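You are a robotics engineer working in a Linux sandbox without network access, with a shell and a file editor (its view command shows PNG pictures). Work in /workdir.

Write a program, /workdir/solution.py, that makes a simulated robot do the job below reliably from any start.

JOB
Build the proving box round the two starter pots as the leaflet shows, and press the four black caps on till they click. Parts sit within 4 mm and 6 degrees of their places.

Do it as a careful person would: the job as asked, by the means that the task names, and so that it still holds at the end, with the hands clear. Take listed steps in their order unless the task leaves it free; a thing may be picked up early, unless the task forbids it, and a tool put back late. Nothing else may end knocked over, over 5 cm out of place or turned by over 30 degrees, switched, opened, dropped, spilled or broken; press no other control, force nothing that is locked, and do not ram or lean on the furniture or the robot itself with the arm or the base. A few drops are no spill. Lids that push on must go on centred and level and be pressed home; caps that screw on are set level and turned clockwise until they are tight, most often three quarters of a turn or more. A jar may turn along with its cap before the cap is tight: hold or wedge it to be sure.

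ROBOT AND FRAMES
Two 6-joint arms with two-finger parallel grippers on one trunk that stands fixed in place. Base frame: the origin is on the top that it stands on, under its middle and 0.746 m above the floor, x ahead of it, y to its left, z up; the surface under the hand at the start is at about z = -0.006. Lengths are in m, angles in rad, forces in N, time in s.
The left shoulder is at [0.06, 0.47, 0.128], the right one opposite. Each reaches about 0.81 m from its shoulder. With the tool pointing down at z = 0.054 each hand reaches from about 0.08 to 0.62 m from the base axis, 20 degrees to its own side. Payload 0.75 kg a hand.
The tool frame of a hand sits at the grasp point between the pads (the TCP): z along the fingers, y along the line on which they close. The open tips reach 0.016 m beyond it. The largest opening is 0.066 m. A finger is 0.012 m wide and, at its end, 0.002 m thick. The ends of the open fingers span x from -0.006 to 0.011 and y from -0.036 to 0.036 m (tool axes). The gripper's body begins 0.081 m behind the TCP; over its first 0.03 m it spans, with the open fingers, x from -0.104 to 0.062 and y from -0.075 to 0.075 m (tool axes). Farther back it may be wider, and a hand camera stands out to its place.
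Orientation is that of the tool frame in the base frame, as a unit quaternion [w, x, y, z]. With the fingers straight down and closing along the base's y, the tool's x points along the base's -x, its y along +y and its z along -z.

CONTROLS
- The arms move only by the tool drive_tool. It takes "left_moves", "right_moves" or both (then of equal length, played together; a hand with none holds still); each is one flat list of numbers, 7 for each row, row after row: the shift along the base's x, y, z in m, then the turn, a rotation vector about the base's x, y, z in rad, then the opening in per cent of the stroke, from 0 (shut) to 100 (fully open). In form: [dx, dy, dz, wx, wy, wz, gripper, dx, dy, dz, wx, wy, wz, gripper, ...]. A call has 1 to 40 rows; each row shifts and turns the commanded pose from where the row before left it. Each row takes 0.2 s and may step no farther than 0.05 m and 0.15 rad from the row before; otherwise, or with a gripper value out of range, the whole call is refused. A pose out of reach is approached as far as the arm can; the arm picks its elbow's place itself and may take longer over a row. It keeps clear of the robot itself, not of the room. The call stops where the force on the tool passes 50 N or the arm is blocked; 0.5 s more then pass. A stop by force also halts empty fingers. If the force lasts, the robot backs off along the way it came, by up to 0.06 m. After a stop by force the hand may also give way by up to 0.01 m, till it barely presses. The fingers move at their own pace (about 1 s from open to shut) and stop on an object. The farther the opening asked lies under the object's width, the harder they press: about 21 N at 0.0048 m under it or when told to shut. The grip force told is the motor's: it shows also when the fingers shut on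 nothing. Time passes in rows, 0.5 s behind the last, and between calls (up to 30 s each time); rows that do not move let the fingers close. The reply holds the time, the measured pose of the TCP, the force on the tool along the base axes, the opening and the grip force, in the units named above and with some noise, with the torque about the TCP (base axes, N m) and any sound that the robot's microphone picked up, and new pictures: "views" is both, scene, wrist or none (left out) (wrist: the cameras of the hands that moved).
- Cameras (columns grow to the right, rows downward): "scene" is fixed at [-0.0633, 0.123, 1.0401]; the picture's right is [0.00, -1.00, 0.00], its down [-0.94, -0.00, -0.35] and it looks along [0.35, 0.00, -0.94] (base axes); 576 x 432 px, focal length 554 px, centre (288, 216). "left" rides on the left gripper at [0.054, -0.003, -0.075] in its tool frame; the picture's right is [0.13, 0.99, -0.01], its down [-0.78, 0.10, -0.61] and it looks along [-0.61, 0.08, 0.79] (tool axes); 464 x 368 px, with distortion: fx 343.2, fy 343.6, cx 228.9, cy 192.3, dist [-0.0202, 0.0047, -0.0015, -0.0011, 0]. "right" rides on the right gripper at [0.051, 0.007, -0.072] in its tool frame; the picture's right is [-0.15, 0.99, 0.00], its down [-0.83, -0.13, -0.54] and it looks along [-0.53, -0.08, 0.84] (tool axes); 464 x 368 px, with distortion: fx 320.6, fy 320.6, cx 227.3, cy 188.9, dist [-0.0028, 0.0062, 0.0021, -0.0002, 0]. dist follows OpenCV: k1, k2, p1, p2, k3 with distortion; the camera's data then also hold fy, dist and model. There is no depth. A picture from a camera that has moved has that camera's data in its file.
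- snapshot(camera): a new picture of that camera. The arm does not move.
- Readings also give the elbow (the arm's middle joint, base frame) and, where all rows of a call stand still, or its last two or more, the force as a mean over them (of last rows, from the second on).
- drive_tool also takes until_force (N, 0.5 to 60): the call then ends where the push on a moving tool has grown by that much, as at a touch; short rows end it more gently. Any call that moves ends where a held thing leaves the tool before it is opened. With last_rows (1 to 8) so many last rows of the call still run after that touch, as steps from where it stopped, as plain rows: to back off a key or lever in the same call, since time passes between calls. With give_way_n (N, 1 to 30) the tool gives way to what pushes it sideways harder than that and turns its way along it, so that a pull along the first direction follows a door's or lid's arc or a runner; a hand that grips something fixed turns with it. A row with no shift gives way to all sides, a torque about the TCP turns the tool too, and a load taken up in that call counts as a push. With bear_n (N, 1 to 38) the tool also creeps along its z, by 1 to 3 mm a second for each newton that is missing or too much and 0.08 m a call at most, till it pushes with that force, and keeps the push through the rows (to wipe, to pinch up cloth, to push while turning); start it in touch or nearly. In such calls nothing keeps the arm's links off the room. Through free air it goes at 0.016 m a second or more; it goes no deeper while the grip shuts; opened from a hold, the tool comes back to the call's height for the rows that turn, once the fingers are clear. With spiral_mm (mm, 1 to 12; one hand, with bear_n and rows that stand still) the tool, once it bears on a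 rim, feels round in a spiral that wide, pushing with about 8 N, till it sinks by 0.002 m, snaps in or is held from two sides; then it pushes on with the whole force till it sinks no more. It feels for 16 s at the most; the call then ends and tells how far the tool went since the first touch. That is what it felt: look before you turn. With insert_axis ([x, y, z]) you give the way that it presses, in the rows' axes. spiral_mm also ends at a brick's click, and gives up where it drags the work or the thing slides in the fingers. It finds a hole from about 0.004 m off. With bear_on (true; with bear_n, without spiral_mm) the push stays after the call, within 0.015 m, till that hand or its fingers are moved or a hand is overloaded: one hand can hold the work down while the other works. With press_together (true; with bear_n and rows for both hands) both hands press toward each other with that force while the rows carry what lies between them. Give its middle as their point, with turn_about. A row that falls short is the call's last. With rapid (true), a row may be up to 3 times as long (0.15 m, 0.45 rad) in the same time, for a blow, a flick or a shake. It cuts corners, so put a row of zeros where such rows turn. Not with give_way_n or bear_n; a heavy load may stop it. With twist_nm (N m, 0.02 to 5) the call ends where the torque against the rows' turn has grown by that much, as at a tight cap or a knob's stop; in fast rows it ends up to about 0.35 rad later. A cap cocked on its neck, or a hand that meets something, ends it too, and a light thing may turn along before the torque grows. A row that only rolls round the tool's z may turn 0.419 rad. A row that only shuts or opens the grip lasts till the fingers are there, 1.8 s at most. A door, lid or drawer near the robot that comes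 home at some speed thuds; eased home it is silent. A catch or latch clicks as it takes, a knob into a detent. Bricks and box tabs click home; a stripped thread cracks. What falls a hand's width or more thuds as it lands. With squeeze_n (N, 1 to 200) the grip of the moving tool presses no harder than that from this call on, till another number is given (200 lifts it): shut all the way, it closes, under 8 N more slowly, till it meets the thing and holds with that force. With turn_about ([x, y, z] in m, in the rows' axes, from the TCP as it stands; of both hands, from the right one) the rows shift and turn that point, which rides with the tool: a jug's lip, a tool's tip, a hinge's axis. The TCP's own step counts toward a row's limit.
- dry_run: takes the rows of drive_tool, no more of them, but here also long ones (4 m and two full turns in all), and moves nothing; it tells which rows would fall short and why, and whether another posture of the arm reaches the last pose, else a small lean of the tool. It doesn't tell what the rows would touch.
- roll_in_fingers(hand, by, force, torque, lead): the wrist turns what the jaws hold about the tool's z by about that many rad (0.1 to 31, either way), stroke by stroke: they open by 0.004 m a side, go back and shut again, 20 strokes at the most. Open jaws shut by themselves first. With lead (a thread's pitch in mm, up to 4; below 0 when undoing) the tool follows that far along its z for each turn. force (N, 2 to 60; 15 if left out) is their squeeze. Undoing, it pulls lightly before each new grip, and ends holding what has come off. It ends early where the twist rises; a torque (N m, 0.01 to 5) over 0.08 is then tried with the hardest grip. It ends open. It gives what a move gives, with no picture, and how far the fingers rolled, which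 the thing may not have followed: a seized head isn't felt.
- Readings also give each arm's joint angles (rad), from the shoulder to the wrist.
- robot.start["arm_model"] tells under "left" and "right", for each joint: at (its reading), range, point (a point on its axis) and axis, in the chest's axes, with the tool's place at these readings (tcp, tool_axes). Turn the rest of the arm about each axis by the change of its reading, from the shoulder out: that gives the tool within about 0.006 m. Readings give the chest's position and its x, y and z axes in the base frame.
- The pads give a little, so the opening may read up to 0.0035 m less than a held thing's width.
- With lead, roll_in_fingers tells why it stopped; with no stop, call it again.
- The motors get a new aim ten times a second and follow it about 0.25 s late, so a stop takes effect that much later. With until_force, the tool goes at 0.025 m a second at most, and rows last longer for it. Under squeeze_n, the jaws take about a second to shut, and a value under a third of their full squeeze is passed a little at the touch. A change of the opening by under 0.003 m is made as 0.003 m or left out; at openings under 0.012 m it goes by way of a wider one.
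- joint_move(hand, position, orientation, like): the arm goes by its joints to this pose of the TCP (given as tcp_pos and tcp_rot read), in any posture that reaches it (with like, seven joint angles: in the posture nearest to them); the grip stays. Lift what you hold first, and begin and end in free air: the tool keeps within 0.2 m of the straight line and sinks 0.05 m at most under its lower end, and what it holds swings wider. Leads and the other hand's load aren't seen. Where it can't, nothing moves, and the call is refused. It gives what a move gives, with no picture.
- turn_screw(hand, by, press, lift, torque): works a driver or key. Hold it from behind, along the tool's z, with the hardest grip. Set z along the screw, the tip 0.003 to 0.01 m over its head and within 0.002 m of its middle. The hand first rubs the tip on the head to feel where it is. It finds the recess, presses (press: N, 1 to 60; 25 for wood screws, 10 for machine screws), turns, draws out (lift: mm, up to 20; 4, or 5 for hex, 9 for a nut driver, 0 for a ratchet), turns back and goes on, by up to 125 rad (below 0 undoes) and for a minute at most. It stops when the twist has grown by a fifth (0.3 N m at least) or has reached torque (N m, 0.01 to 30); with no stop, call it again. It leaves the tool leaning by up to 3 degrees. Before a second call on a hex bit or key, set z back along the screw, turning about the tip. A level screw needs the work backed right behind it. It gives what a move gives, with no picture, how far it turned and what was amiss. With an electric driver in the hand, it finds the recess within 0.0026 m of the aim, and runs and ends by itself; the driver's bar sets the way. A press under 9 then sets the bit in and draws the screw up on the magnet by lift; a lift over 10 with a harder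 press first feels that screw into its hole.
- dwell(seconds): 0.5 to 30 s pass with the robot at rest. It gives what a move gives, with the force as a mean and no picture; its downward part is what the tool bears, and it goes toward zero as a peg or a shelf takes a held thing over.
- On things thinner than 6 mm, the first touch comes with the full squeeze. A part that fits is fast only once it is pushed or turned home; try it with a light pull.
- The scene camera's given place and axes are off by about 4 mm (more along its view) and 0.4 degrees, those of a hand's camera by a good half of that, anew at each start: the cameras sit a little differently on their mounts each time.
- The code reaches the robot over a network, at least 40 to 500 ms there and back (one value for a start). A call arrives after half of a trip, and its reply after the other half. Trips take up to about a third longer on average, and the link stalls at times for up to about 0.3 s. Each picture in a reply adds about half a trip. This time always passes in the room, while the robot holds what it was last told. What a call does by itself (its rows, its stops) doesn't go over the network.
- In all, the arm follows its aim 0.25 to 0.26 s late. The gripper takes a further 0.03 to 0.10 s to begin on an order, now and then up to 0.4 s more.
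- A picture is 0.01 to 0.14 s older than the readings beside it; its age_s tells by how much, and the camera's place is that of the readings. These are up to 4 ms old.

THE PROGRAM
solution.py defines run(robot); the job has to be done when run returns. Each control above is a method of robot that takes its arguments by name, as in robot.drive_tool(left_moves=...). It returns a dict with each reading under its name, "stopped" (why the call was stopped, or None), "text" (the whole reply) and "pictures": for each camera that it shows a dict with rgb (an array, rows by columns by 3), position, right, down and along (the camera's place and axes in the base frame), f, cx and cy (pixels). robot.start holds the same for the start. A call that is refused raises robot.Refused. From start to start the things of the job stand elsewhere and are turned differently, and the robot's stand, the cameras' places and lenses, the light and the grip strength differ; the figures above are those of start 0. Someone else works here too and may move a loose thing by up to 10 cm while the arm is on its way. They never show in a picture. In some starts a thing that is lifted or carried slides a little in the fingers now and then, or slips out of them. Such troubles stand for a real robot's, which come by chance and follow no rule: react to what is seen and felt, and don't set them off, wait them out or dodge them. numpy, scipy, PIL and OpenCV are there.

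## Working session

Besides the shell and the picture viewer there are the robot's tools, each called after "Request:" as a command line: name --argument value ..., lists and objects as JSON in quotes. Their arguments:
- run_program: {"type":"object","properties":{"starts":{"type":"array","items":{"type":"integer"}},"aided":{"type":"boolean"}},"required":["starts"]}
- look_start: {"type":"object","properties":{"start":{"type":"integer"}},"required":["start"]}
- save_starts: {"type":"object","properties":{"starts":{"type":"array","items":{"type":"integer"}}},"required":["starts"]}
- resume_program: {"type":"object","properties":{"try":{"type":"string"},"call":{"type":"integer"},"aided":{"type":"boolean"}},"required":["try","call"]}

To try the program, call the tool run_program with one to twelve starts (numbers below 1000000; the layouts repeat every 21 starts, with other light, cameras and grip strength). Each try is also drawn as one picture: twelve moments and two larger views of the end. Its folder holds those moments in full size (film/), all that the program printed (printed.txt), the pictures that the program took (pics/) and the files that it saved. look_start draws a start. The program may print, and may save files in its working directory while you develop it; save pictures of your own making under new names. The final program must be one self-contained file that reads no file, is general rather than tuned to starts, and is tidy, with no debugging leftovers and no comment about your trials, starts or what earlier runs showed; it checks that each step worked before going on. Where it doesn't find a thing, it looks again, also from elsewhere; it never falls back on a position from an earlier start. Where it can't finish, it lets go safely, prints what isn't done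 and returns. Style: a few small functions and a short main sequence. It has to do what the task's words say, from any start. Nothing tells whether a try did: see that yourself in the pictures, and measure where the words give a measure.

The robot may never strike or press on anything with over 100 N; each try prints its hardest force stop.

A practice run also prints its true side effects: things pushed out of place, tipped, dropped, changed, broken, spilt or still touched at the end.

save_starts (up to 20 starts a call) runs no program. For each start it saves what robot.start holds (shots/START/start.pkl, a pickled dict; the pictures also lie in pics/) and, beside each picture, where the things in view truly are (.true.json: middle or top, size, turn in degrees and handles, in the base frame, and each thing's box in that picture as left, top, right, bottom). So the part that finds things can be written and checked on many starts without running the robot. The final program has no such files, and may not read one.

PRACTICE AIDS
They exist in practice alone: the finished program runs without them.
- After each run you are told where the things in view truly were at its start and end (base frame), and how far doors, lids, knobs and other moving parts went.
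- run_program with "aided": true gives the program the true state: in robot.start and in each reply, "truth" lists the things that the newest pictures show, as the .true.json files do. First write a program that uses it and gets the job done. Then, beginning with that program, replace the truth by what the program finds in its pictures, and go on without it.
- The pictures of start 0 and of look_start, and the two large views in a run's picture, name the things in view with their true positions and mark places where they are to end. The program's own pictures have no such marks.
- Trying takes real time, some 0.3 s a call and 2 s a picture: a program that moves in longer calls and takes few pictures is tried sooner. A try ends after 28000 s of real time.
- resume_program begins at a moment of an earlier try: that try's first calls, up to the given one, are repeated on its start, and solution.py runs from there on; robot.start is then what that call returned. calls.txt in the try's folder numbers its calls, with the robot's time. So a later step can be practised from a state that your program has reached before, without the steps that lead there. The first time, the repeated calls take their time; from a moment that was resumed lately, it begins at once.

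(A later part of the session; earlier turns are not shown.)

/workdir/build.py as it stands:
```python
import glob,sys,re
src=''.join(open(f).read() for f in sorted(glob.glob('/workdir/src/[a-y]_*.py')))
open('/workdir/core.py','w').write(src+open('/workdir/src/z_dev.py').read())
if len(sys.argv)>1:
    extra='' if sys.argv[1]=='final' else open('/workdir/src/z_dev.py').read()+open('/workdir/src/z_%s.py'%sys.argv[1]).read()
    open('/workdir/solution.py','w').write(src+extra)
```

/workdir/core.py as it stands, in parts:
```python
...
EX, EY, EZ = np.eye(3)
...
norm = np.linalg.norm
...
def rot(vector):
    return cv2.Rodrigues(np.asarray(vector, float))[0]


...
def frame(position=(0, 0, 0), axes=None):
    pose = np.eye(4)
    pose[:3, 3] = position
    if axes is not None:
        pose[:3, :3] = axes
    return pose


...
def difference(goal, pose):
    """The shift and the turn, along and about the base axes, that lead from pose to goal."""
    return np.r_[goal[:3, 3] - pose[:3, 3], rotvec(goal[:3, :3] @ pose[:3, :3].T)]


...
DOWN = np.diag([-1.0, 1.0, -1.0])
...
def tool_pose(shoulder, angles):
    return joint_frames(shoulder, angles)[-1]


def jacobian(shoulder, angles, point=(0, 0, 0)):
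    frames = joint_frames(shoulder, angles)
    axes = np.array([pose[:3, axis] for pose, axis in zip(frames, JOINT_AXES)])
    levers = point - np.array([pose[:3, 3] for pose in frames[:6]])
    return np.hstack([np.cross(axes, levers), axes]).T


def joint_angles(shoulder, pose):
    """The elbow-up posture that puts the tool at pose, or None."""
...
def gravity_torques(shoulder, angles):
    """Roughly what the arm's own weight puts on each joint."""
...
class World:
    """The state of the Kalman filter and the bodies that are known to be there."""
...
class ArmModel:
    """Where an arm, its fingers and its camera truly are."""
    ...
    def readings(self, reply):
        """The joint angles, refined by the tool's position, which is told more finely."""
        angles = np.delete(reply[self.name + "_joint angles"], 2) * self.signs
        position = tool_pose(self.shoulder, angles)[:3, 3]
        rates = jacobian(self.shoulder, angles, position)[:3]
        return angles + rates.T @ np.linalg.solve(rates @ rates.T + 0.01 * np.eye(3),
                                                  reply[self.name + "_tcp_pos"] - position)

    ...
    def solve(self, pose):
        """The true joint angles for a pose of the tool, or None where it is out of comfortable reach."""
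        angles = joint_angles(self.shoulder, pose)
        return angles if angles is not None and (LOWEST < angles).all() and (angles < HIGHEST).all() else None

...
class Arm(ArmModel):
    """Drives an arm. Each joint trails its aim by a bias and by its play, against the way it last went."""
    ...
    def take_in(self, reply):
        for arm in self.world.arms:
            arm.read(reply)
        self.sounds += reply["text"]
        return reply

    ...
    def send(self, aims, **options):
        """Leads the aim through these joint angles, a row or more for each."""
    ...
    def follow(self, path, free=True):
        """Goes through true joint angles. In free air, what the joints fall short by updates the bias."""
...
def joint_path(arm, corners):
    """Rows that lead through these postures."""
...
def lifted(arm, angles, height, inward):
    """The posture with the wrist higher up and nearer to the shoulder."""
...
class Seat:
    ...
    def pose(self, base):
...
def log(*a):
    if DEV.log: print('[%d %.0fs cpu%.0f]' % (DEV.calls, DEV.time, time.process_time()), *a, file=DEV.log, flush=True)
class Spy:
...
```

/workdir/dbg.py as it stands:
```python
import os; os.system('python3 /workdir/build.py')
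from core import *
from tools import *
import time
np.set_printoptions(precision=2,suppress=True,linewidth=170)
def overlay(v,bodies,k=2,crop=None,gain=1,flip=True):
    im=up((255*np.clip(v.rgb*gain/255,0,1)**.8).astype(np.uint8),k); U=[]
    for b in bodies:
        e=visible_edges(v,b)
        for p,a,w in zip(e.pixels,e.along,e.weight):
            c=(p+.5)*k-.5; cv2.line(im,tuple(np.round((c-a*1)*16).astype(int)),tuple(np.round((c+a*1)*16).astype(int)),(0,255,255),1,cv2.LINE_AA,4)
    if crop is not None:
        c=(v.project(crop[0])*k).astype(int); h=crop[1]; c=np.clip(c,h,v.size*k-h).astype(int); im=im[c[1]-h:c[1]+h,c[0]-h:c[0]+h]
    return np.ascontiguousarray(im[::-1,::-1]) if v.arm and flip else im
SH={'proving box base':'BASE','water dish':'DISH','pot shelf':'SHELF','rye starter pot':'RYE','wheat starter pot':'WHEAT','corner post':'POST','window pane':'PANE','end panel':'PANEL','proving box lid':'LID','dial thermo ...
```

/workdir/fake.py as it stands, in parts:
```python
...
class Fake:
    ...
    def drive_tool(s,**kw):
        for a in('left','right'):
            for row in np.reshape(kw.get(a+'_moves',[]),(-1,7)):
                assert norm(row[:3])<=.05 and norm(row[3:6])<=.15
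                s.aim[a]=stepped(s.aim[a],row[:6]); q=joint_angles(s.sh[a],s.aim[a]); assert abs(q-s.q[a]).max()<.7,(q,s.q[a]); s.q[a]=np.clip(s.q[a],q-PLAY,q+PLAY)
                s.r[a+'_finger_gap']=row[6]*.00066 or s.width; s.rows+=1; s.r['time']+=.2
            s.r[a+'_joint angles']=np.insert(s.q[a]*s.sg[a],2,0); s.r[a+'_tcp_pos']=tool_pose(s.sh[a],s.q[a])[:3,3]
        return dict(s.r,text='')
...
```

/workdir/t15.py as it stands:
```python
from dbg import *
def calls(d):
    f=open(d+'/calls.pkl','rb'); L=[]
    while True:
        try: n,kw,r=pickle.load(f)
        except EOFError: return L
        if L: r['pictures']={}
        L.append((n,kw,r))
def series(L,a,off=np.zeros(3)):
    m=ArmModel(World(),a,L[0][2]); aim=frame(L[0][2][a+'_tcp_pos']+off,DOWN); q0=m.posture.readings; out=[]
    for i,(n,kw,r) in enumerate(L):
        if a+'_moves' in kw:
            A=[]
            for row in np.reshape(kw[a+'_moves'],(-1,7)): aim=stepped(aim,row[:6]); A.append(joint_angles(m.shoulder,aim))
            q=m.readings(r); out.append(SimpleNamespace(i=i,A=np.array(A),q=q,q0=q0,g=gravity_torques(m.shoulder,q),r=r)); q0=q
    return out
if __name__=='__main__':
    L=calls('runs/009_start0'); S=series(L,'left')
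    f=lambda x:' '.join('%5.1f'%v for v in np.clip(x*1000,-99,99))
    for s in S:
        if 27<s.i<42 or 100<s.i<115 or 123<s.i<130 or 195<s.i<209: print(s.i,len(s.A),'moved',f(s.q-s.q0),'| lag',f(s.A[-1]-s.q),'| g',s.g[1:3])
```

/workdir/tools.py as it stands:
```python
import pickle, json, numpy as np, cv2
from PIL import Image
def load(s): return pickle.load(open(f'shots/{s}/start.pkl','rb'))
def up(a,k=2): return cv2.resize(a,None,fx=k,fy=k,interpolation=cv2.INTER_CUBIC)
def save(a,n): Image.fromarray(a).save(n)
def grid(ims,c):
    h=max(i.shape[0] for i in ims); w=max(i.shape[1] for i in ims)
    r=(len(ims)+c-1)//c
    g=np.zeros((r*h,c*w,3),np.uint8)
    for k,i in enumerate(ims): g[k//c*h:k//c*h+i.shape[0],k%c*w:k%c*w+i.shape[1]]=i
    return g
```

```bash
cd /workdir && sed -n '/^def run/,$p' runs/004_start18/solution.py; sed -n '/^def run/,$p' runs/005_start18/solution.py; cat t8.py | head -30; python3 - <<'E'
from t15 import *
L=calls('runs/009_start0'); S=series(L,'left')
f=lambda x:' '.join('%5.1f'%v for v in np.clip(x*1000,-99,99))
for s in S:
    if s.i in(31,32,33,104,105,197,198):
        print(s.i,'moved',f(s.q-s.q0),' dt',s.r['time']-L[s.i-1][2]['time'])
        for A in s.A[:-1]: print('     aim',f(A-s.q0))
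E
```

```text
def run(robot):
    A=Arm(robot,'left')
    LOG.append(robot.start)
    A.go(frame([.33,.1,.2],DOWN))
    q=ik(A.sh,A.T)
    for j in (0,1,2,3,4):
        for st in [.05]+[.001]*20+[0,0]+[-.002]*22+[0]:
            q[j]+=st
            A.go(chain(A.sh,q)[-1],tag=f'step{j}',still=0)
    for k in range(20):
        q+=.001*np.array([1,1,-1,1,1,1])
        T=chain(A.sh,q)[-1]
        A.go(chain(A.sh,q-.04*np.array([1,1,-1,1,1,1]))[-1],still=0)
        A.go(T,tag='rep',still=0)
    pickle.dump(LOG,open('log.pkl','wb'))
def run(robot):
    A=Arm(robot,'left')
    LOG.append(robot.start)
    A.go(frame([.43,.47,.2],DOWN))
    def mv(d,w=(0,0,0),**k): A.go(frame(A.T[:3,3]+np.array(d)*MM,rot(np.array(w)*MM)@A.T[:3,:3]),**k)
    for nm,d in (('x',EX),('y',EY),('z',-EZ)):
        mv(d*15)
        for k in range(24): mv(d*.2,tag=nm,still=0)
    for k in range(24): mv(-EZ*.2,tag='zs',still=2)
    for k in range(24): mv(-EZ*.2,tag='zf',still=0,until_force=40)
    for k in range(24): mv(-EZ*1,tag='z1',still=0)
    mv(EZ*0,EZ*30)
    for k in range(24): mv(EZ*0,EZ,tag='rz',still=0)
    for k in range(12): 
        mv(EZ*12,still=0); mv(-EZ*12,tag='ab',still=0)
    for k in range(12): 
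        mv(EZ*12,still=0); mv(-EZ*12,tag='abf',still=0,until_force=40)
    print(robot.dry_run(left_moves=[0,0,.01,0,0,0,100]))
    pickle.dump(LOG,open('log.pkl','wb'))
from t6 import *
L=pickle.load(open(f'runs/003_start19/log.pkl','rb'))
G=[r for r in L[1:] if r['tag']=='grip']
def ray(r,px):
    im,K,T=prep(r['pictures']['right']); sh,q=getq(r,'right'); M=inv(chain(sh,q)[-1])@T@frame([-.0022,.0019,-.001],rot([-.0012,.0033,.0027]))
    d=M[:3,:3]@inv(K)@[px[0]/2-.25,(px[1]+200)/2-.25,1]; return M[:3,3],d/np.linalg.norm(d)
def onpad(r,px,side):
    o,d=ray(r,px); t=(side*r['right_finger_gap']/2-o[1])/d[1]; return 1000*(o+t*d)
def tri(obs):
    A=np.zeros((3,3));b=np.zeros(3)
    for r,px,side in obs:
        o,d=ray(r,px); o=o*[1,side,1]-[0,r['right_finger_gap']/2,0]; d=d*[1,side,1]; Q=np.eye(3)-np.outer(d,d); A+=Q;b+=Q@o
    return 1000*np.linalg.solve(A,b)
a,b=G[7],G[2]
print('near tip',tri([(a,(264,14),-1),(a,(672,-2),1),(b,(1312-928,11),-1),(b,(1475-928,3),1)]))
print('far tip',tri([(a,(277,68),-1),(a,(663,55),1),(b,(1318-928,65),-1),(b,(1471-928,60),1)]))
print('far edge',onpad(a,(120,535),-1),onpad(a,(857,535),1),onpad(b,(1225-928,535),-1),onpad(b,(1590-928,535),1))
print('near edge',onpad(a,(0,355),-1),onpad(a,(0,152),-1),onpad(a,(927,104),1))
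print('screw',tri([(b,(1021-928,502),-1),(b,(1813-928,507),1)]))
print('notch',tri([(b,(1150-928,148),-1),(b,(1648-928,135),1)]))
print('arc top',tri([(b,(1085-928,130),-1),(b,(1735-928,110),1)]))
def plane(r,p1,p2,side):
    o,d1=ray(r,p1); d2=ray(r,p2)[1]; o=o*[1,side,1]-[0,r['right_finger_gap']/2,0]; n=np.cross(d1*[1,side,1],d2*[1,side,1]); n/=np.linalg.norm(n); return np.r_[n,n@o]
for nm,PL in (('outer',[plane(a,(258,15),(0,88),-1),plane(a,(700,2),(927,48),1),plane(b,(1304-928,11),(1000-928,125),-1),plane(b,(1483-928,3),(1720-928,71),1)]),('inner near',[plane(a,(264,14),(0,152),-1),plane(a,(672,-2),(927,104),1),plane(b,(1312-928,11),(1170-928,140),-1),plane(b,(1475-928,3),(1630-928,128),1)])):
    PL=np.array(PL)
    for z in (.012,-.02,-.05): print(nm,z,1000*np.linalg.lstsq(PL[:,:2],PL[:,3]-PL[:,2]*z)[0])
ims=[]
for st in (2,3,4,7,11,14):
    L=pickle.load(open(f'runs/006_start{st}/log.pkl','rb'))
    S=[r['pictures'][r['arm']]['rgb'][::-1,::-1] for r in L[1:] if r['tag']=='survey']
31 moved  12.8  17.9  -0.4   0.6 -12.8  14.0  dt 1.7999999999999972
     aim   3.8  13.5   2.5  -0.1 -38.1  -0.8
     aim  12.7  30.0   0.1   2.6 -45.4   4.7
     aim  15.7  35.4  -1.0   2.9 -49.7   7.2
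32 moved -13.5 -14.2   0.8  -1.1   8.6 -16.0  dt 1.8000000000000114
     aim  -3.2   6.4   2.5  -0.2 -33.8  -9.9
     aim -12.8  -8.3   2.6  -1.1 -28.6 -17.8
     aim -16.3 -11.9   1.9  -0.8 -26.4 -22.7
33 moved  10.5  15.0  -0.8   6.4 -11.2   5.0  dt 1.6999999999999886
     aim   3.2  13.3   2.5   0.0 -38.1  -3.6
     aim  12.5  28.0  -1.8   3.8 -43.3   2.9
     aim  15.8  31.5  -2.3   4.2 -45.4   6.4
104 moved   3.6 -15.4  -1.3  15.7   6.0   0.0  dt 1.900000000000034
     aim   4.6  -2.8   1.3  -0.8 -24.1   2.8
     aim  11.7 -18.0  -3.7   6.7 -19.3  -0.3
     aim  12.7 -22.1  -4.6  10.9 -17.5  -0.1
105 moved  -9.1  14.1   0.5 -16.1  -5.7  -6.0  dt 1.6999999999999886
     aim   3.0   4.3   0.7  -8.1 -26.4   2.8
     aim  -4.1  18.8  -1.9 -15.0 -30.7  -0.6
     aim  -5.0  22.4  -2.4 -18.6 -31.9  -0.6
197 moved  -1.5  -0.0  -6.4  10.1  21.5   0.0  dt 1.900000000000034
     aim  -2.1 -21.9  14.0   7.0 -19.3  -7.7
     aim  -4.0 -34.2   9.3  11.0 -14.5 -11.4
     aim  -6.0 -36.8   7.5  11.9 -10.9 -12.4
     aim  -4.3 -38.1   6.6  12.3  -9.1 -12.9
198 moved  -0.2  -1.9   0.6 -14.1 -20.5   0.0  dt 1.7999999999999545
     aim  -2.2 -27.1  16.9  -1.5 -33.6  -9.8
     aim   4.4 -40.5  22.1  -9.1 -43.8 -13.8
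     aim   5.0 -43.0  23.6 -13.3 -51.0 -14.8
```

```bash
cd /workdir && python3 - <<'E'
from dbg import *
for d in('004_start18','004_start19'):
  L=pickle.load(open(f'runs/{d}/log.pkl','rb')); m=ArmModel(World(),'left',L[0])
  for j in range(5):
    R=[r for r in L[1:] if r['tag']==f'step{j}']
    c=np.array([joint_angles(m.shoulder,r['cmd'])[j] for r in R]); q=np.array([m.readings(r)[j] for r in R])
    if d[-1]=='8' or j>2: print(j,' '.join('%.0f'%x for x in (q-q[0])*1000))
  print(np.array([gravity_torques(m.shoulder,m.readings(R[0]))]))
L=pickle.load(open('runs/005_start18/log.pkl','rb'))
for t,k in (('x',0),('y',1),('z',2),('z1',2),('ab',2),('abf',2)):
    p=np.array([r['left_tcp_pos'][k] for r in L[1:] if r['tag']==t])*1000; print(t,' '.join('%.1f'%x for x in p-p[0]))
print([r['left_joint angles'][6] for r in L[1:] if r['tag']=='rz'])
E
```

```text
0 0 0 0 1 4 4 4 7 7 7 7 8 9 9 12 16 16 16 16 17 21 21 21 21 21 21 21 21 21 20 18 13 9 10 7 3 3 0 1 -4 -4 -6 -7 -9 -14 -14
1 0 1 1 3 6 6 6 7 7 8 10 10 10 10 10 11 11 19 19 20 20 20 20 20 20 20 20 21 20 20 20 20 21 16 15 15 16 16 7 7 7 7 7 -1 -2 -2
2 0 5 7 7 7 7 7 7 12 12 13 13 13 17 17 16 16 19 20 20 22 22 22 21 21 21 21 22 21 21 13 13 11 9 9 6 0 -2 -2 -1 -9 -8 -12 -12 -15 -15
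3 0 4 4 4 4 4 4 4 9 9 9 9 9 14 14 14 19 19 19 19 19 19 19 19 19 19 19 18 18 16 14 5 5 5 5 5 5 -5 -5 -9 -9 -9 -9 -17 -17 -17
4 0 1 1 -1 7 7 7 7 7 7 12 12 12 12 12 20 20 20 20 20 20 20 20 20 20 20 22 12 12 12 12 3 2 2 2 2 -7 -8 -8 -7 -7 -14 -14 -14 -14 -14
[[ 0.    7.38  3.87 -0.09 -0.05  0.01]]
3 0 9 11 11 11 11 11 11 11 18 18 18 18 18 18 18 27 27 27 27 27 27 27 27 27 27 27 21 21 21 21 16 14 11 11 11 6 6 -0 -0 -3 -5 -5 -5 -10 -10
4 0 1 -1 -1 -1 -3 -3 6 6 6 6 4 4 5 10 10 13 13 13 13 12 20 20 20 20 15 15 13 13 7 7 7 -1 -2 -2 -2 -10 -10 -10 -10 -18 -20 -20 -20 -18 -18
[[ 0.    7.35  3.87 -0.1  -0.05  0.01]]
x 0.0 0.0 0.0 0.0 0.1 0.1 0.8 1.0 1.0 1.0 1.0 1.8 1.9 1.9 2.8 2.9 2.9 2.9 3.3 3.3 3.3 4.1 4.2 4.2
y 0.0 0.0 0.0 0.0 0.0 0.0 1.1 1.2 1.2 1.2 1.2 2.2 2.2 2.2 2.2 2.2 2.2 2.6 2.6 3.6 3.8 3.8 3.8 3.8
z 0.0 0.0 0.0 0.0 0.0 -0.7 -1.0 -1.0 -1.0 -1.3 -1.3 -1.3 -3.1 -3.2 -3.2 -3.2 -3.2 -3.2 -3.2 -3.7 -3.7 -3.7 -3.7 -5.2
z1 0.0 -1.8 -2.3 -4.2 -4.7 -5.0 -6.2 -7.4 -8.7 -8.9 -10.2 -11.7 -12.5 -13.0 -14.1 -15.5 -15.9 -17.0 -17.8 -19.2 -20.2 -21.8 -22.1 -23.4
ab 0.0 0.0 0.3 0.7 0.3 0.2 0.9 0.5 -0.1 -0.6 -0.2 -0.4
abf 0.0 0.0 0.2 -0.2 -1.3 -1.2 -0.4 -0.8 0.6 0.1 0.8 0.2
[-0.028, -0.026, -0.026, -0.026, -0.026, -0.017, -0.017, -0.017, -0.017, -0.017, -0.017, -0.017, -0.017, -0.009, -0.009, -0.009, -0.009, -0.009, -0.009, -0.009, -0.009, -0.009, -0.002, -0.002]
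```

```bash
cd /workdir && cat > src/z_run2.py <<'E'
def run(robot):
    robot = Spy(robot); w = World(); arms = [Arm(robot, w, n) for n in ('left', 'right')]; out = []
    for a in arms: a.aim = frame(a.aim[:3, 3], DOWN); a.follow(joint_path(a, [a.posture.angles, lifted(a, a.posture.angles, .3 - a.hand.pose[2, 3], 0)]))
    Q = []
    for a, p in zip(arms, ((.33, .05, .21), (.3, -.25, .21))):
        q = a.solve(frame(p, DOWN)); a.follow(joint_path(a, [a.posture.angles, a.home])); Q.append(q)
    for a, q in zip(arms, Q): a.follow(joint_path(a, [a.posture.angles, q])); a.send([q])
    Q0 = np.array(Q); Q = Q0.copy(); rng = np.random.default_rng(1)
    for k in range(200):
        kind = k % 5; on = rng.random((2, 6)) < .6
        d = rng.uniform(.002, .035, (2, 6)) * np.sign(rng.normal(0, .03, (2, 6)) - (Q - Q0)) * on; s = np.sign(d); G = Q + d
        seq = [[G], [Q + d * f for f in (.25, .5, .75, 1)], [G - .04 * s, G - .04 * s, G - .02 * s, G], [G + .02 * s * f for f in (1, -1, .8, -.7, .6, -.5, .4, -.3, 0)], [G - .04 * s, G - .04 * s] + [G - f * s for f in (.02, .012, .008, .004, 0)]][kind]
        mv = {}
        for i, a in enumerate(arms):
            rows = []
            for A in seq:
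                T = tool_pose(a.shoulder, A[i]); rows += [*difference(T, a.aim).tolist(), 100]; a.aim = T
            mv[a.name + '_moves'] = rows
        before = np.array([a.posture.readings for a in arms]); r = arms[0].take_in(robot.drive_tool(**mv))
        out.append((kind, d, G, before, np.array([a.posture.readings for a in arms]), np.array([np.delete(r[a.name + '_joint angles'], 2) * a.signs for a in arms]))); Q = G
    pickle.dump(out, open('out.pkl', 'wb'))
E
python3 build.py run2
```

```text
(no output)
```

Request:
run_program --starts '[0]' --aided true

```text
start 0: the program ran to its end; ended at 423 s after 208 calls; force stops 0; side effects: none; picture: runs/010_start0/film.png
truly, at the start (base frame, m): proving box base middle [0.35, 0.163, 0.012], turned -100.0 degrees; water dish middle [0.289, 0.513, 0.013], turned -146.0 degrees; pot shelf middle [0.397, 0.497, 0.03], turned -100.0 degrees; rye starter pot middle [0.279, 0.368, 0.036], turned -100.0 degrees; wheat starter pot middle [0.371, 0.351, 0.036], turned -100.0 degrees; corner post middle [0.273, -0.006, 0.073], turned -100.0 degrees; corner post middle [0.261, -0.075, 0.073], turned -10.0 degrees; corner post middle [0.249, -0.144, 0.073], turned -100.0 degrees; corner post middle [0.243, -0.188, 0.073], turned 171.0 degrees; window pane middle [0.394, -0.083, 0.054], turned -100.0 degrees; end panel middle [0.334, -0.036, 0.054], turned -100.0 degrees; window pane middle [0.455, -0.094, 0.054], turned -100.0 degrees; end panel middle [0.312, -0.163, 0.054], turned -100.0 degrees; proving box lid middle [0.498, 0.416, 0.022], turned 80.0 degrees; dial thermometer middle [0.367, -0.253, 0.021], turned -144.0 degrees; post cap middle [0.205, 0.006, 0.013], turned -100.0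 degrees
truly, at the end (base frame, m): proving box base middle [0.35, 0.163, 0.012], turned -100.0 degrees; water dish middle [0.289, 0.513, 0.013], turned -146.0 degrees; pot shelf middle [0.397, 0.497, 0.03], turned -100.0 degrees; rye starter pot middle [0.279, 0.368, 0.036], turned -100.0 degrees; wheat starter pot middle [0.371, 0.351, 0.036], turned -100.0 degrees; corner post middle [0.273, -0.006, 0.073], turned -100.0 degrees; corner post middle [0.261, -0.075, 0.073], turned -10.0 degrees; corner post middle [0.249, -0.144, 0.073], turned -100.0 degrees; corner post middle [0.243, -0.188, 0.073], turned 171.0 degrees; window pane middle [0.394, -0.083, 0.054], turned -100.0 degrees; end panel middle [0.334, -0.036, 0.054], turned -100.0 degrees; window pane middle [0.455, -0.094, 0.054], turned -100.0 degrees; end panel middle [0.312, -0.163, 0.054], turned -100.0 degrees; proving box lid middle [0.498, 0.416, 0.022], turned 80.0 degrees; dial thermometer middle [0.367, -0.253, 0.021], turned -144.0 degrees; post cap middle [0.205, 0.006, 0.013], turned -100.0 degrees
```

```bash
cd /workdir; cat > t17.py <<'E'
from dbg import *
O=pickle.load(open('runs/010_start0/out.pkl','rb')); K,D,G,B,A,RAW=[np.array(x) for x in zip(*O)]
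lag=(G-A)*1000; mv=(A-B)*1000; D=D*1000
for i in range(2):
  for j in range(6):
    l=lag[:,i,j]; m=mv[:,i,j]; d=D[:,i,j]; c=np.median(l); o=[]
    for k in range(5):
        u=(K==k)&(d!=0)&((abs(d)>18)|(k>1)); x=(l[u]-c)*np.sign(d[u]); o.append('%4.1f±%.1f'%(x.mean(),x.std()))
    print(i,j,'c %5.1f'%c,*o,'| idle moves %.1f'%m[d==0].std(),'maxlag %.1f'%np.quantile(abs(l-c),.98))
E
python3 t17.py
```

```text
0 0 c  -1.4  4.0±2.2  5.5±2.0  2.6±1.4  0.1±1.5  5.3±1.6 | idle moves 0.9 maxlag 7.5
0 1 c -21.3 13.4±4.5 14.0±6.9 13.2±5.3  2.0±5.8 14.1±4.8 | idle moves 3.1 maxlag 25.2
0 2 c  14.9  7.1±8.1 -0.1±12.4  8.3±12.2  0.5±8.5  3.9±7.4 | idle moves 6.5 maxlag 22.3
0 3 c   0.9  3.4±1.4  2.9±1.6  1.9±2.1  0.5±1.6  3.0±1.7 | idle moves 2.5 maxlag 5.8
0 4 c -23.2  4.5±4.8  0.8±7.4 -0.1±7.7  1.0±5.9  3.6±7.1 | idle moves 6.0 maxlag 17.3
0 5 c  -8.6  8.1±1.9  7.0±2.9  6.9±2.6  0.4±1.7  6.1±2.9 | idle moves 2.7 maxlag 11.3
1 0 c   2.7  5.8±3.0  6.8±1.9  6.0±2.1 -0.1±2.4  6.7±2.3 | idle moves 2.0 maxlag 11.0
1 1 c -12.2  8.8±2.8  8.8±2.3  9.1±3.2  0.8±2.8  9.7±2.9 | idle moves 2.7 maxlag 13.9
1 2 c  21.9  8.1±3.1  8.1±2.8  9.5±4.8  0.6±2.8  8.7±3.5 | idle moves 2.7 maxlag 14.4
1 3 c   0.1  2.9±2.4  3.3±2.2  3.1±2.1  0.4±1.4  2.8±2.2 | idle moves 3.0 maxlag 6.4
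1 4 c -34.8  3.3±3.4  2.6±2.4  1.9±2.9  2.1±2.5  3.1±2.8 | idle moves 3.5 maxlag 7.7
1 5 c  10.0  3.8±2.5  4.7±2.3  4.7±4.4  1.0±2.4  4.9±3.2 | idle moves 3.4 maxlag 10.4
```

```bash
cd /workdir && cat >> t17.py <<'E'
SHO=[np.array([.06,.47,.1282]),np.array([.06,-.47,.1282])]
for i in range(2):
    E=np.array([difference(tool_pose(SHO[i],A[k,i]),tool_pose(SHO[i],G[k,i])) for k in range(len(K))])*1000
    R=rot(EZ*G[0,i,0]); E=np.c_[E[:,:3]@R,E[:,3:]@R]
    print('q',G[0,i],'dither cart mean',E[K==3].mean(0),'sd',E[K==3].std(0))
    X=np.c_[np.ones(len(K)),G[:,i]-G[0,i]][K==3]; Y=E[K==3]; print('  detrended',(Y-X@np.linalg.lstsq(X,Y,rcond=None)[0]).std(0))
i=1
f=lambda x:' '.join('%5.1f'%v for v in x)
for k in range(20,45): print(K[k],'d',f(D[k,i]),'| mv',f((RAW[k,i]-RAW[k-1,i])*1000),'| lag',f(lag[k,i]-np.median(lag[:,i],0)))
E
python3 t17.py | tail -29
```

```text
q [-1.01  0.54  0.84  0.    1.76 -0.98] dither cart mean [-1.01  0.33 -6.51 -1.62 31.48 -7.19] sd [1.15 1.24 3.   1.79 6.16 2.92]
  detrended [0.98 1.05 2.49 1.42 5.17 2.68]
q [ 0.74 -0.12  1.73  0.01  1.49  0.78] dither cart mean [-1.03 -1.07  2.79 -0.04 24.09  6.1 ] sd [0.95 1.02 1.44 1.68 6.03 3.33]
  detrended [0.91 0.83 1.22 1.19 5.39 3.09]
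0 d   0.0   0.0  21.6  29.0  -8.4 -32.1 | mv   0.0   0.0  19.0  24.0  -6.0 -19.0 | lag  -4.4  -5.8  10.2   4.3  -3.5 -10.0
1 d  -0.0  12.1   0.0  -8.3   0.0   0.0 | mv   0.0   0.0   6.0  -1.0  -3.0  -4.0 | lag  -3.7   6.1   4.7  -2.5  -0.0  -6.0
2 d   0.0   5.6 -26.3  -0.0  -0.0   6.4 | mv   0.0  -3.0  -7.0  -2.0  -2.0  -7.0 | lag  -3.3  14.7 -14.1  -0.3   2.2   7.4
3 d   7.0  -8.6 -23.4 -10.8   8.4  14.1 | mv   7.0   3.0 -35.0 -11.0   4.0  25.0 | lag  -3.0   2.0  -3.4   0.2   6.7  -3.4
4 d   0.0  29.3  32.8   0.0   0.0  26.9 | mv  -2.0  21.0  24.0   0.0   3.0  17.0 | lag  -2.8  10.4   5.6  -1.0   3.7   6.4
0 d  18.9  14.2  -0.0 -17.1  34.6 -21.6 | mv   9.0  10.0   5.0 -14.0  32.0 -12.0 | lag   7.6  14.2   0.4  -3.7   6.4  -3.2
1 d  13.8  -0.0  -0.0   0.0  -8.9  17.8 | mv  17.0   7.0   0.0  -3.0   1.0   9.0 | lag   4.7   9.1   0.1  -0.5  -4.8   5.6
2 d   0.0  30.6  33.8  -0.0 -33.9 -25.3 | mv   4.0  21.0  32.0  -4.0 -38.0  -9.0 | lag  -0.2  17.4   2.6   2.9   0.5 -10.7
3 d   0.0  -8.9 -18.1  -0.0  33.8  26.8 | mv   0.0   2.0 -12.0   2.0  28.0  15.0 | lag   0.8   7.2  -3.0   1.5   6.3   1.2
4 d  20.4  -0.0   8.7 -12.0  -0.0   0.0 | mv  16.0   0.0   0.0  -9.0   5.0  -1.0 | lag   5.5   6.7   5.5  -1.3   1.4   2.2
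0 d   0.0 -29.3 -23.0 -21.1  -0.0   0.0 | mv   0.0 -14.0 -11.0 -20.0   2.0   0.0 | lag   5.2  -7.8  -7.6  -2.6  -1.8   2.2
1 d -27.0  -0.0  -0.0  15.9  -0.0   0.0 | mv -14.0  -5.0  -2.0  14.0  -2.0   0.0 | lag  -6.6  -3.2  -5.1   0.0   0.8   2.2
2 d  13.0  -0.0   0.0   0.0  -3.9 -32.0 | mv   0.0  -4.0   0.0  -2.0   0.0 -25.0 | lag   5.5  -0.0  -5.4   1.4  -2.8  -4.8
3 d  -0.0 -28.1  -0.0  -2.5  -0.0   0.0 | mv   1.0 -27.0  -1.0   0.0  -3.0  -1.0 | lag   4.7   0.3  -3.5  -1.0  -0.1  -3.8
4 d  12.9  -0.0   0.0  -0.0  -0.0   0.0 | mv   9.0   0.0   0.0   0.0   1.0  -2.0 | lag   8.1   0.7  -3.3  -1.3  -1.2  -1.8
0 d -13.8  26.7 -26.1  31.1  24.5 -21.7 | mv   0.0  17.0 -21.0  28.0  19.0 -19.0 | lag  -5.7  10.5  -9.8   1.8   3.4  -4.5
1 d   7.7 -18.3   0.0  -0.0  -0.0   0.0 | mv   0.0   0.0  -6.0   0.0   7.0   0.0 | lag   1.7  -8.6  -3.7   1.6  -3.1  -4.5
2 d  31.9   0.0  -0.0  -0.0  -0.0  13.4 | mv  26.0  -2.0   0.0   1.0  -3.0   3.0 | lag   8.0  -7.0  -3.8   0.9   0.1   5.9
3 d -20.6  -3.0  -0.0 -25.8 -11.8  17.6 | mv -14.0  -8.0  -1.0 -22.0 -10.0  19.0 | lag   2.1  -1.4  -1.4  -2.5  -1.1   4.5
4 d -23.7  -0.0   9.4   0.0  -4.4   0.0 | mv -14.0   0.0  -6.0  -4.0   3.0   2.0 | lag  -8.7  -0.7  13.7   0.9  -9.1   2.5
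0 d   0.0  30.7 -13.1 -23.3 -19.1  34.9 | mv  -5.0  15.0   0.0 -17.0 -30.0  30.0 | lag  -4.1  13.7   0.1  -5.7   2.2   7.4
1 d   0.0  -0.0   3.9   0.0  -0.0  -0.0 | mv   0.0   4.0   0.0  -5.0   0.0   5.0 | lag  -4.0  10.1   4.4  -0.7   2.2   2.4
2 d  13.4  -0.0   8.9  18.8 -12.6  -0.0 | mv   4.0   3.0   6.0  19.0 -10.0   0.0 | lag   6.9   7.0   7.3   0.1  -0.2   2.4
3 d   0.0  -0.0  32.6   0.0 -19.3 -19.8 | mv   5.0   0.0  38.0  -2.0 -19.0 -14.0 | lag   2.0   6.6   1.3   2.1  -0.6  -3.4
4 d -17.8 -29.1 -31.2  -0.0 -10.5   0.0 | mv -11.0 -17.0 -19.0   4.0  -9.0  -5.0 | lag  -5.1  -4.4 -10.3  -2.1  -2.4   1.6
```

```bash
cd /workdir && cat > t18.py <<'E'
from dbg import *
O=pickle.load(open('runs/010_start0/out.pkl','rb')); K,D,G,B,A,RAW=[np.array(x) for x in zip(*O)]
lag=(G-RAW)*1000
for i in range(2):
  for j in range(6): print(i,j,' '.join('%3.0f'%x for x in lag[K==3,i,j]))
E
python3 t18.py; sed -n '30,31p' runs/010_start0/calls.txt | cut -c1-400; python3 - <<'E'
import pickle,collections,re
f=open('/workdir/runs/010_start0/calls.pkl','rb'); C=collections.Counter()
for d in ('010_start0','009_start0'):
  f=open(f'/workdir/runs/{d}/calls.pkl','rb')
  try:
    while 1:
        n,kw,r=pickle.load(f)
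        for l in r['text'].split('\n'): C[re.sub(r'[-\d.]+','#',l)[:150]]+=1
  except EOFError: pass
for k,v in C.items():
    if v<450: print(v,k)
E
```

```text
0 0   1   4   2  -3  -4  -5  -4  -0  -1  -2  -2  -2   2   0  -2   0  -4  -3  -1  -1  -1   1  -3  -3  -5   0   2  -4   4  -2  -1  -1   1  -3   3   1  -2  -2  -3   1
0 1 -22 -35 -22 -22 -19 -21 -36 -33 -15 -19 -29 -18 -37 -14 -24 -24 -24 -12 -18 -18 -28 -17 -12 -30 -12 -25 -24 -25 -18 -30 -14 -10 -21 -25 -13 -13 -23 -22 -11 -13
0 2  35  28  22  23  25  24  27  25  20  21  18  13  26  14  22  14  11  -1  16  14   8  12   6  13   7  17  17   4  10  13  11   6  16   6  -0  11   7   9   3  -2
0 3   0   4   1   1   3   1  -1   1   4   2   2   2  -0   4   1   1   3  -1   0   0   2   3  -2   2   1   1   1   2  -1  -2   1  -2   2   1   1   3   2   0   3  -0
0 4 -38 -36 -31 -37 -27 -30 -39 -38 -32 -29 -23 -26 -26 -25 -26 -21 -19 -16 -30 -24 -24 -21 -21 -23 -21 -22 -20 -14 -22 -15 -28 -24 -26 -19 -17 -21 -17 -24 -19 -16
0 5  -4  -1  -3  -5  -8  -5  -5  -6 -10 -11  -8 -10  -8  -6  -7  -9  -5  -9 -11  -6  -8  -9 -10  -6  -7 -10  -9 -12 -10  -6  -8 -10  -9  -8  -7  -9 -10  -9 -11  -9
1 0  -4  -1   2  -1  -1   3   7   4   4  -3   3   2   4   4   3   5  -1   4   4  -0   0   3   1   1   5   4  11   2   7   1   1   5   6   7   0   4   6   6   4   5
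1 1 -16 -12  -5 -16  -9  -4 -12 -13  -5 -11 -16 -15 -10 -12  -6 -14 -14  -7 -10 -13  -7 -13  -6  -9  -9  -9 -18  -8  -7 -10 -16 -20 -17  -9 -17 -10 -13 -12 -14 -14
1 2  28  21  22  26  19  18  18  20  23  22  22  18  17  24  22  25  23  23  23  16  27  24  23  20  19  17  23  20  25  25  27  21  21  26  24  19  19  26  26  23
1 3   1   0   1  -0  -0   2  -1  -3   2   1   0   2  -3   0   1  -2   1   4  -0  -0  -0  -1  -0  -1  -0   3   1   1  -1  -1   1  -1   0   3  -3  -0  -1   0   2   0
1 4 -32 -39 -38 -34 -29 -29 -35 -37 -36 -32 -37 -41 -34 -29 -37 -33 -35 -37 -31 -38 -33 -30 -36 -33 -36 -33 -40 -34 -32 -33 -32 -38 -39 -38 -34 -34 -35 -39 -35 -35
1 5   5  11   6  10   7  11   6  14   7   8  13   7  13  11   7  13  11   9  13   9  12   9   9  11   7   9  11  10   8   8   5  10   9   7   9  10  10  13   8   9
30 71.5 s drive_tool
31 73.2 s drive_tool
416 left joints allow a turn about the tool's z of: [#, #]
241 right joints allow a turn about the tool's z of: [#, #]
65 left_mean force: [#, #, #]
65 right_mean force: [#, #, #]
```

```bash
cd /workdir && cat > t16.py <<'E'
from t15 import *
from scipy.optimize import least_squares
L=calls('runs/010_start0'); a='right'; S=series(L,a,np.array([0,0,.008]))[-201:]; sh=np.array([.06,-.47,.1282])
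for s in S: s.T=[tool_pose(sh,A) for A in s.A]
def diff(G,P):
    R=G[:3,:3]@P[:3,:3].T; return np.r_[G[:3,3]-P[:3,3],(R[2,1]-R[1,2])/2,(R[0,2]-R[2,0])/2,(R[1,0]-R[0,1])/2]
J0=jacobian(sh,S[0].q,tool_pose(sh,S[0].q)[:3,3])
def prep(tp,tr,lam,w,al,nsub):
    qa=S[0].A[-1].copy(); prev=qa; out=[]; W=np.r_[1,1,1,w,w,w]; J=J0*W[:,None]; M=al*J.T@np.linalg.inv(J@J.T+lam**2*np.eye(6))*W
    for s in S:
        Q=[]
        for A in s.A:
            for k in range(1,nsub+1):
                g=prev+(A-prev)*k/nsub
                for it in range(60):
                    e=J0@(g-qa)
                    if e[:3]@e[:3]<tp*tp and e[3:]@e[3:]<tr*tr: break
                    qa=qa+M@e
            Q.append(qa); prev=A
        out.append(np.array(Q))
    return out
O=pickle.load(open('runs/010_start0/out.pkl','rb')); K=np.array([o[0] for o in O]); D=np.array([o[1][1] for o in O])
Q1=np.array([s.q for s in S[1:]])
def score(*p):
    A=np.array([o[-1] for o in prep(*p)[1:]]); lag=(A-Q1)*1000; sd=[]; h=[]
    for j in range(6):
        u=(K!=3)&(D[:,j]!=0)&((abs(D[:,j])>.022)|(K>1)); X=np.c_[np.ones(u.sum()),np.sign(D[u,j]),Q1[u,1:3]]; c=np.linalg.lstsq(X,lag[u,j],rcond=None)[0]; sd.append((lag[u,j]-X@c).std()); h.append(c[1])
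    return np.array(sd),np.array(h)
np.set_printoptions(precision=2)
print(score(1e-6,1e-5,0,1,1,1))
R=[]; rng=np.random.default_rng(0); t0=time.time()
while time.time()-t0<100:
    p=(rng.choice([.0005,.0008,.001,.0015,.002]),rng.choice([.005,.008,.01,.015,.02]),rng.choice([.01,.02,.03,.05,.08,.1]),rng.choice([.1,.15,.2,.3,.5,1]),rng.choice([.5,.6,.7,.8,1]),rng.choice([1,2]))
    sd,h=score(*p); R.append((norm(sd),[float(x) for x in p],sd,h))
R.sort(key=lambda r:r[0]); print(len(R))
for r in R[:10]: print('%.2f'%r[0],*r[1:])
E
python3 t16.py
```

```text
(array([2.29, 2.85, 3.6 , 2.1 , 2.7 , 3.31]), array([6.23, 9.  , 9.05, 3.06, 2.83, 5.  ]))
4810
6.88 [0.0008, 0.005, 0.02, 0.2, 0.6, 1.0] [2.23 2.88 3.48 2.17 2.58 3.26] [5.07 7.94 7.98 1.71 1.45 3.58]
6.89 [0.0008, 0.005, 0.02, 0.3, 0.6, 1.0] [2.23 2.87 3.49 2.18 2.58 3.26] [5.08 7.95 7.99 1.71 1.52 3.57]
6.89 [0.0008, 0.005, 0.02, 0.3, 0.6, 1.0] [2.23 2.87 3.49 2.18 2.58 3.26] [5.08 7.95 7.99 1.71 1.52 3.57]
6.89 [0.0008, 0.005, 0.01, 0.1, 0.6, 1.0] [2.22 2.86 3.47 2.17 2.58 3.32] [5.05 7.93 7.98 1.71 1.46 3.57]
6.89 [0.001, 0.005, 0.01, 0.5, 0.6, 1.0] [2.08 2.85 3.54 2.19 2.58 3.33] [4.79 7.73 7.7  1.53 1.31 3.4 ]
6.89 [0.001, 0.005, 0.01, 0.3, 0.6, 1.0] [2.08 2.85 3.54 2.19 2.58 3.33] [4.79 7.73 7.7  1.53 1.3  3.4 ]
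6.89 [0.001, 0.005, 0.01, 0.3, 0.6, 1.0] [2.08 2.85 3.54 2.19 2.58 3.33] [4.79 7.73 7.7  1.53 1.3  3.4 ]
6.90 [0.0008, 0.005, 0.01, 0.2, 0.6, 1.0] [2.22 2.85 3.48 2.17 2.58 3.31] [5.07 7.95 8.   1.72 1.55 3.56]
6.90 [0.001, 0.005, 0.01, 0.2, 0.6, 1.0] [2.08 2.85 3.54 2.21 2.55 3.34] [4.79 7.74 7.7  1.54 1.3  3.4 ]
6.90 [0.001, 0.005, 0.01, 0.2, 0.6, 1.0] [2.08 2.85 3.54 2.21 2.55 3.34] [4.79 7.74 7.7  1.54 1.3  3.4 ]
```

```bash
cd /workdir && python3 - <<'E'
from dbg import *
L=pickle.load(open(f'runs/004_start19/log.pkl','rb')); m=ArmModel(World(),'left',L[0])
for j in (0,1,4):
    R=[r for r in L[1:] if r['tag']==f'step{j}']
    q=np.array([np.delete(r['left_joint angles'],2)*m.signs for r in R]); q=(q-q[0])*1000
    print('ramp',j)
    for k in range(6): print('  ',k,''.join('%3.0f'%x for x in q[:,k]+0))
E
```

```text
ramp 0
   0   0  0  0  0  0  2  4  4  4  4  6  9  9 11 13 13 13 16 16 18 18 18 18 18 18 18 18 18 18 16 16 13 11  7  7  6  4  0  0 -3 -3 -7 -8-12-14-14
   1   0  0  0  0  2  6  6  6  6  6  6  6  6  6  6  6  6  6  6  6  6  6  6  6  6  6  6  7  7  7  7  7  7  7  7  7  7  7  7  7  7  7  7  7  7  7
   2   0  0  0  0  0 -5 -5 -5 -5 -5 -5 -5 -5 -5 -5 -5 -5 -5 -5 -5 -5 -5 -5 -5 -5 -5 -5-10-10-10-10-10-10-10 -9 -9 -9 -9 -9 -9 -9 -9 -9 -9 -9 -9
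   3   0  0  0  0  0  0  0  0  0  0  0  0  0  0  0  0  0  0  0  0  0  0  0  0  0  0  0  0  0  0  0  0  0  0  0  0  0  0  0  0  0  0  0  0  0  0
   4   0  0  0  0  0  3  0  0  0  0  3  5  3  0  2  2  2  0  0  0  0  0  0  0  0  0  0  9  7  7  5  5  5  3 -2  5  5  5  5  5  5  5  5  5  5  5
   5   0  0  0  0  0  0  0  0  0  0 -5 -5 -5 -5 -5 -5 -5 -5 -5 -5 -5 -5 -5 -5 -5 -5 -5 -5 -5 -7 -7 -7 -7 -9 -9 -9 -9 -9 -9 -9 -9 -9 -9 -9 -9 -9
ramp 1
   0   0  0  0  0  0  0  0  0  0  0  0  0 -1 -1 -1 -1 -1 -1 -1 -1 -1 -1 -1 -1 -1 -1 -1 -1 -1 -1 -1 -1 -1 -1 -1 -1 -1 -3 -3 -3 -3 -3 -3 -3 -3 -3
   1   0  2  2  2  2  2  4  7  7  7  9  9 13 13 13 14 14 14 14 14 18 18 18 18 18 18 18 18 18 18 18 18 18 16 16 16 11 11 11 11  2  2  2  2 -7 -7
   2   0  0  0  1  1  1  1  1  1  1  1  1  1  1  1  1  1  8  8  8  8  8  8  8  8  8  8  8  8  8  8  8  8  8  8  8  8  8  8  8  8  8  8  8  8  8
   3   0  0  0  0  0  0  0  0  0  0  0  0  0  0  0  0  0  0  0  0  0  0  0  0  0  0  0  0  0  0  2  2  2  2  2  2  3  3  3  3  3  3  3  3  0  2
   4   0 -4 -4 -9 -9 -5 -5 -5 -5 -5 -9 -9 -4 -5 -5 -7 -7-12-14-14 -5 -5 -5 -5 -7 -7 -4 -7 -9 -7 -7 -7 -5-11 -5 -2 -7 -7 -5 -4 -7 -5 -5 -4-11 -9
   5   0  0  0  0  0  0  0  0  0  0  0  0  0  0  0  0  0  0  0  0  0  0  0  0  2  2  2  2  2  2  2  2  2  0  0  0  0  0  0  0  0  0  0  0  0  0
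ramp 4
   0   0  0  0  0  0  0  0  0  0  0  0  0  0  0  0  0  0  0  0  0  0  0  0  0  0  0  0  0  0  0  0  0  0  0  0  0  0  0  0  0  0  0  0  0  0  0
   1   0  0  0  0  0 -2 -2 -2 -2 -2 -2 -2 -2 -3 -3 -3 -3 -3 -3 -3 -3 -3 -3 -3 -3 -3 -3 -3 -3 -3 -3 -3 -3 -3 -3 -3 -3 -3 -3 -3 -3 -3 -3 -3 -3 -3
   2   0  0  0  0  2  5  5  7  7  7  7  7  7  7  7  7  7  7  7  7  7  7  7  7  7  7  7  7  7  7  7  7  7  7  7  7  7  7  7  7  7  7  7  7  7  7
   3   0  0  0  0  0  0  0  0  0  0  0  0  0  0  0  0  0  0  0  0  0  0  0  0  0  0  0  0  0  0  0  0  0  0  0  0  0  0  0  0  0  0  0  0  0  0
   4   0  1  0  0  0 -2 -2  7  7  7  7  5  5  5 10 10 13 13 13 13 13 20 20 20 20 15 15 13 13  7  7  7  0 -2 -2 -2 -9 -9 -9 -9-18-20-20-20-18-18
   5   0  0  0  0  0  0  0  0  0  0  0  0  0  0  0  0  0  0  0  0  0  0  0  0  0  0  0  0  0  0  0  0  0  0  0  0  0  0  0  0  0  0  0  0  0  0
```

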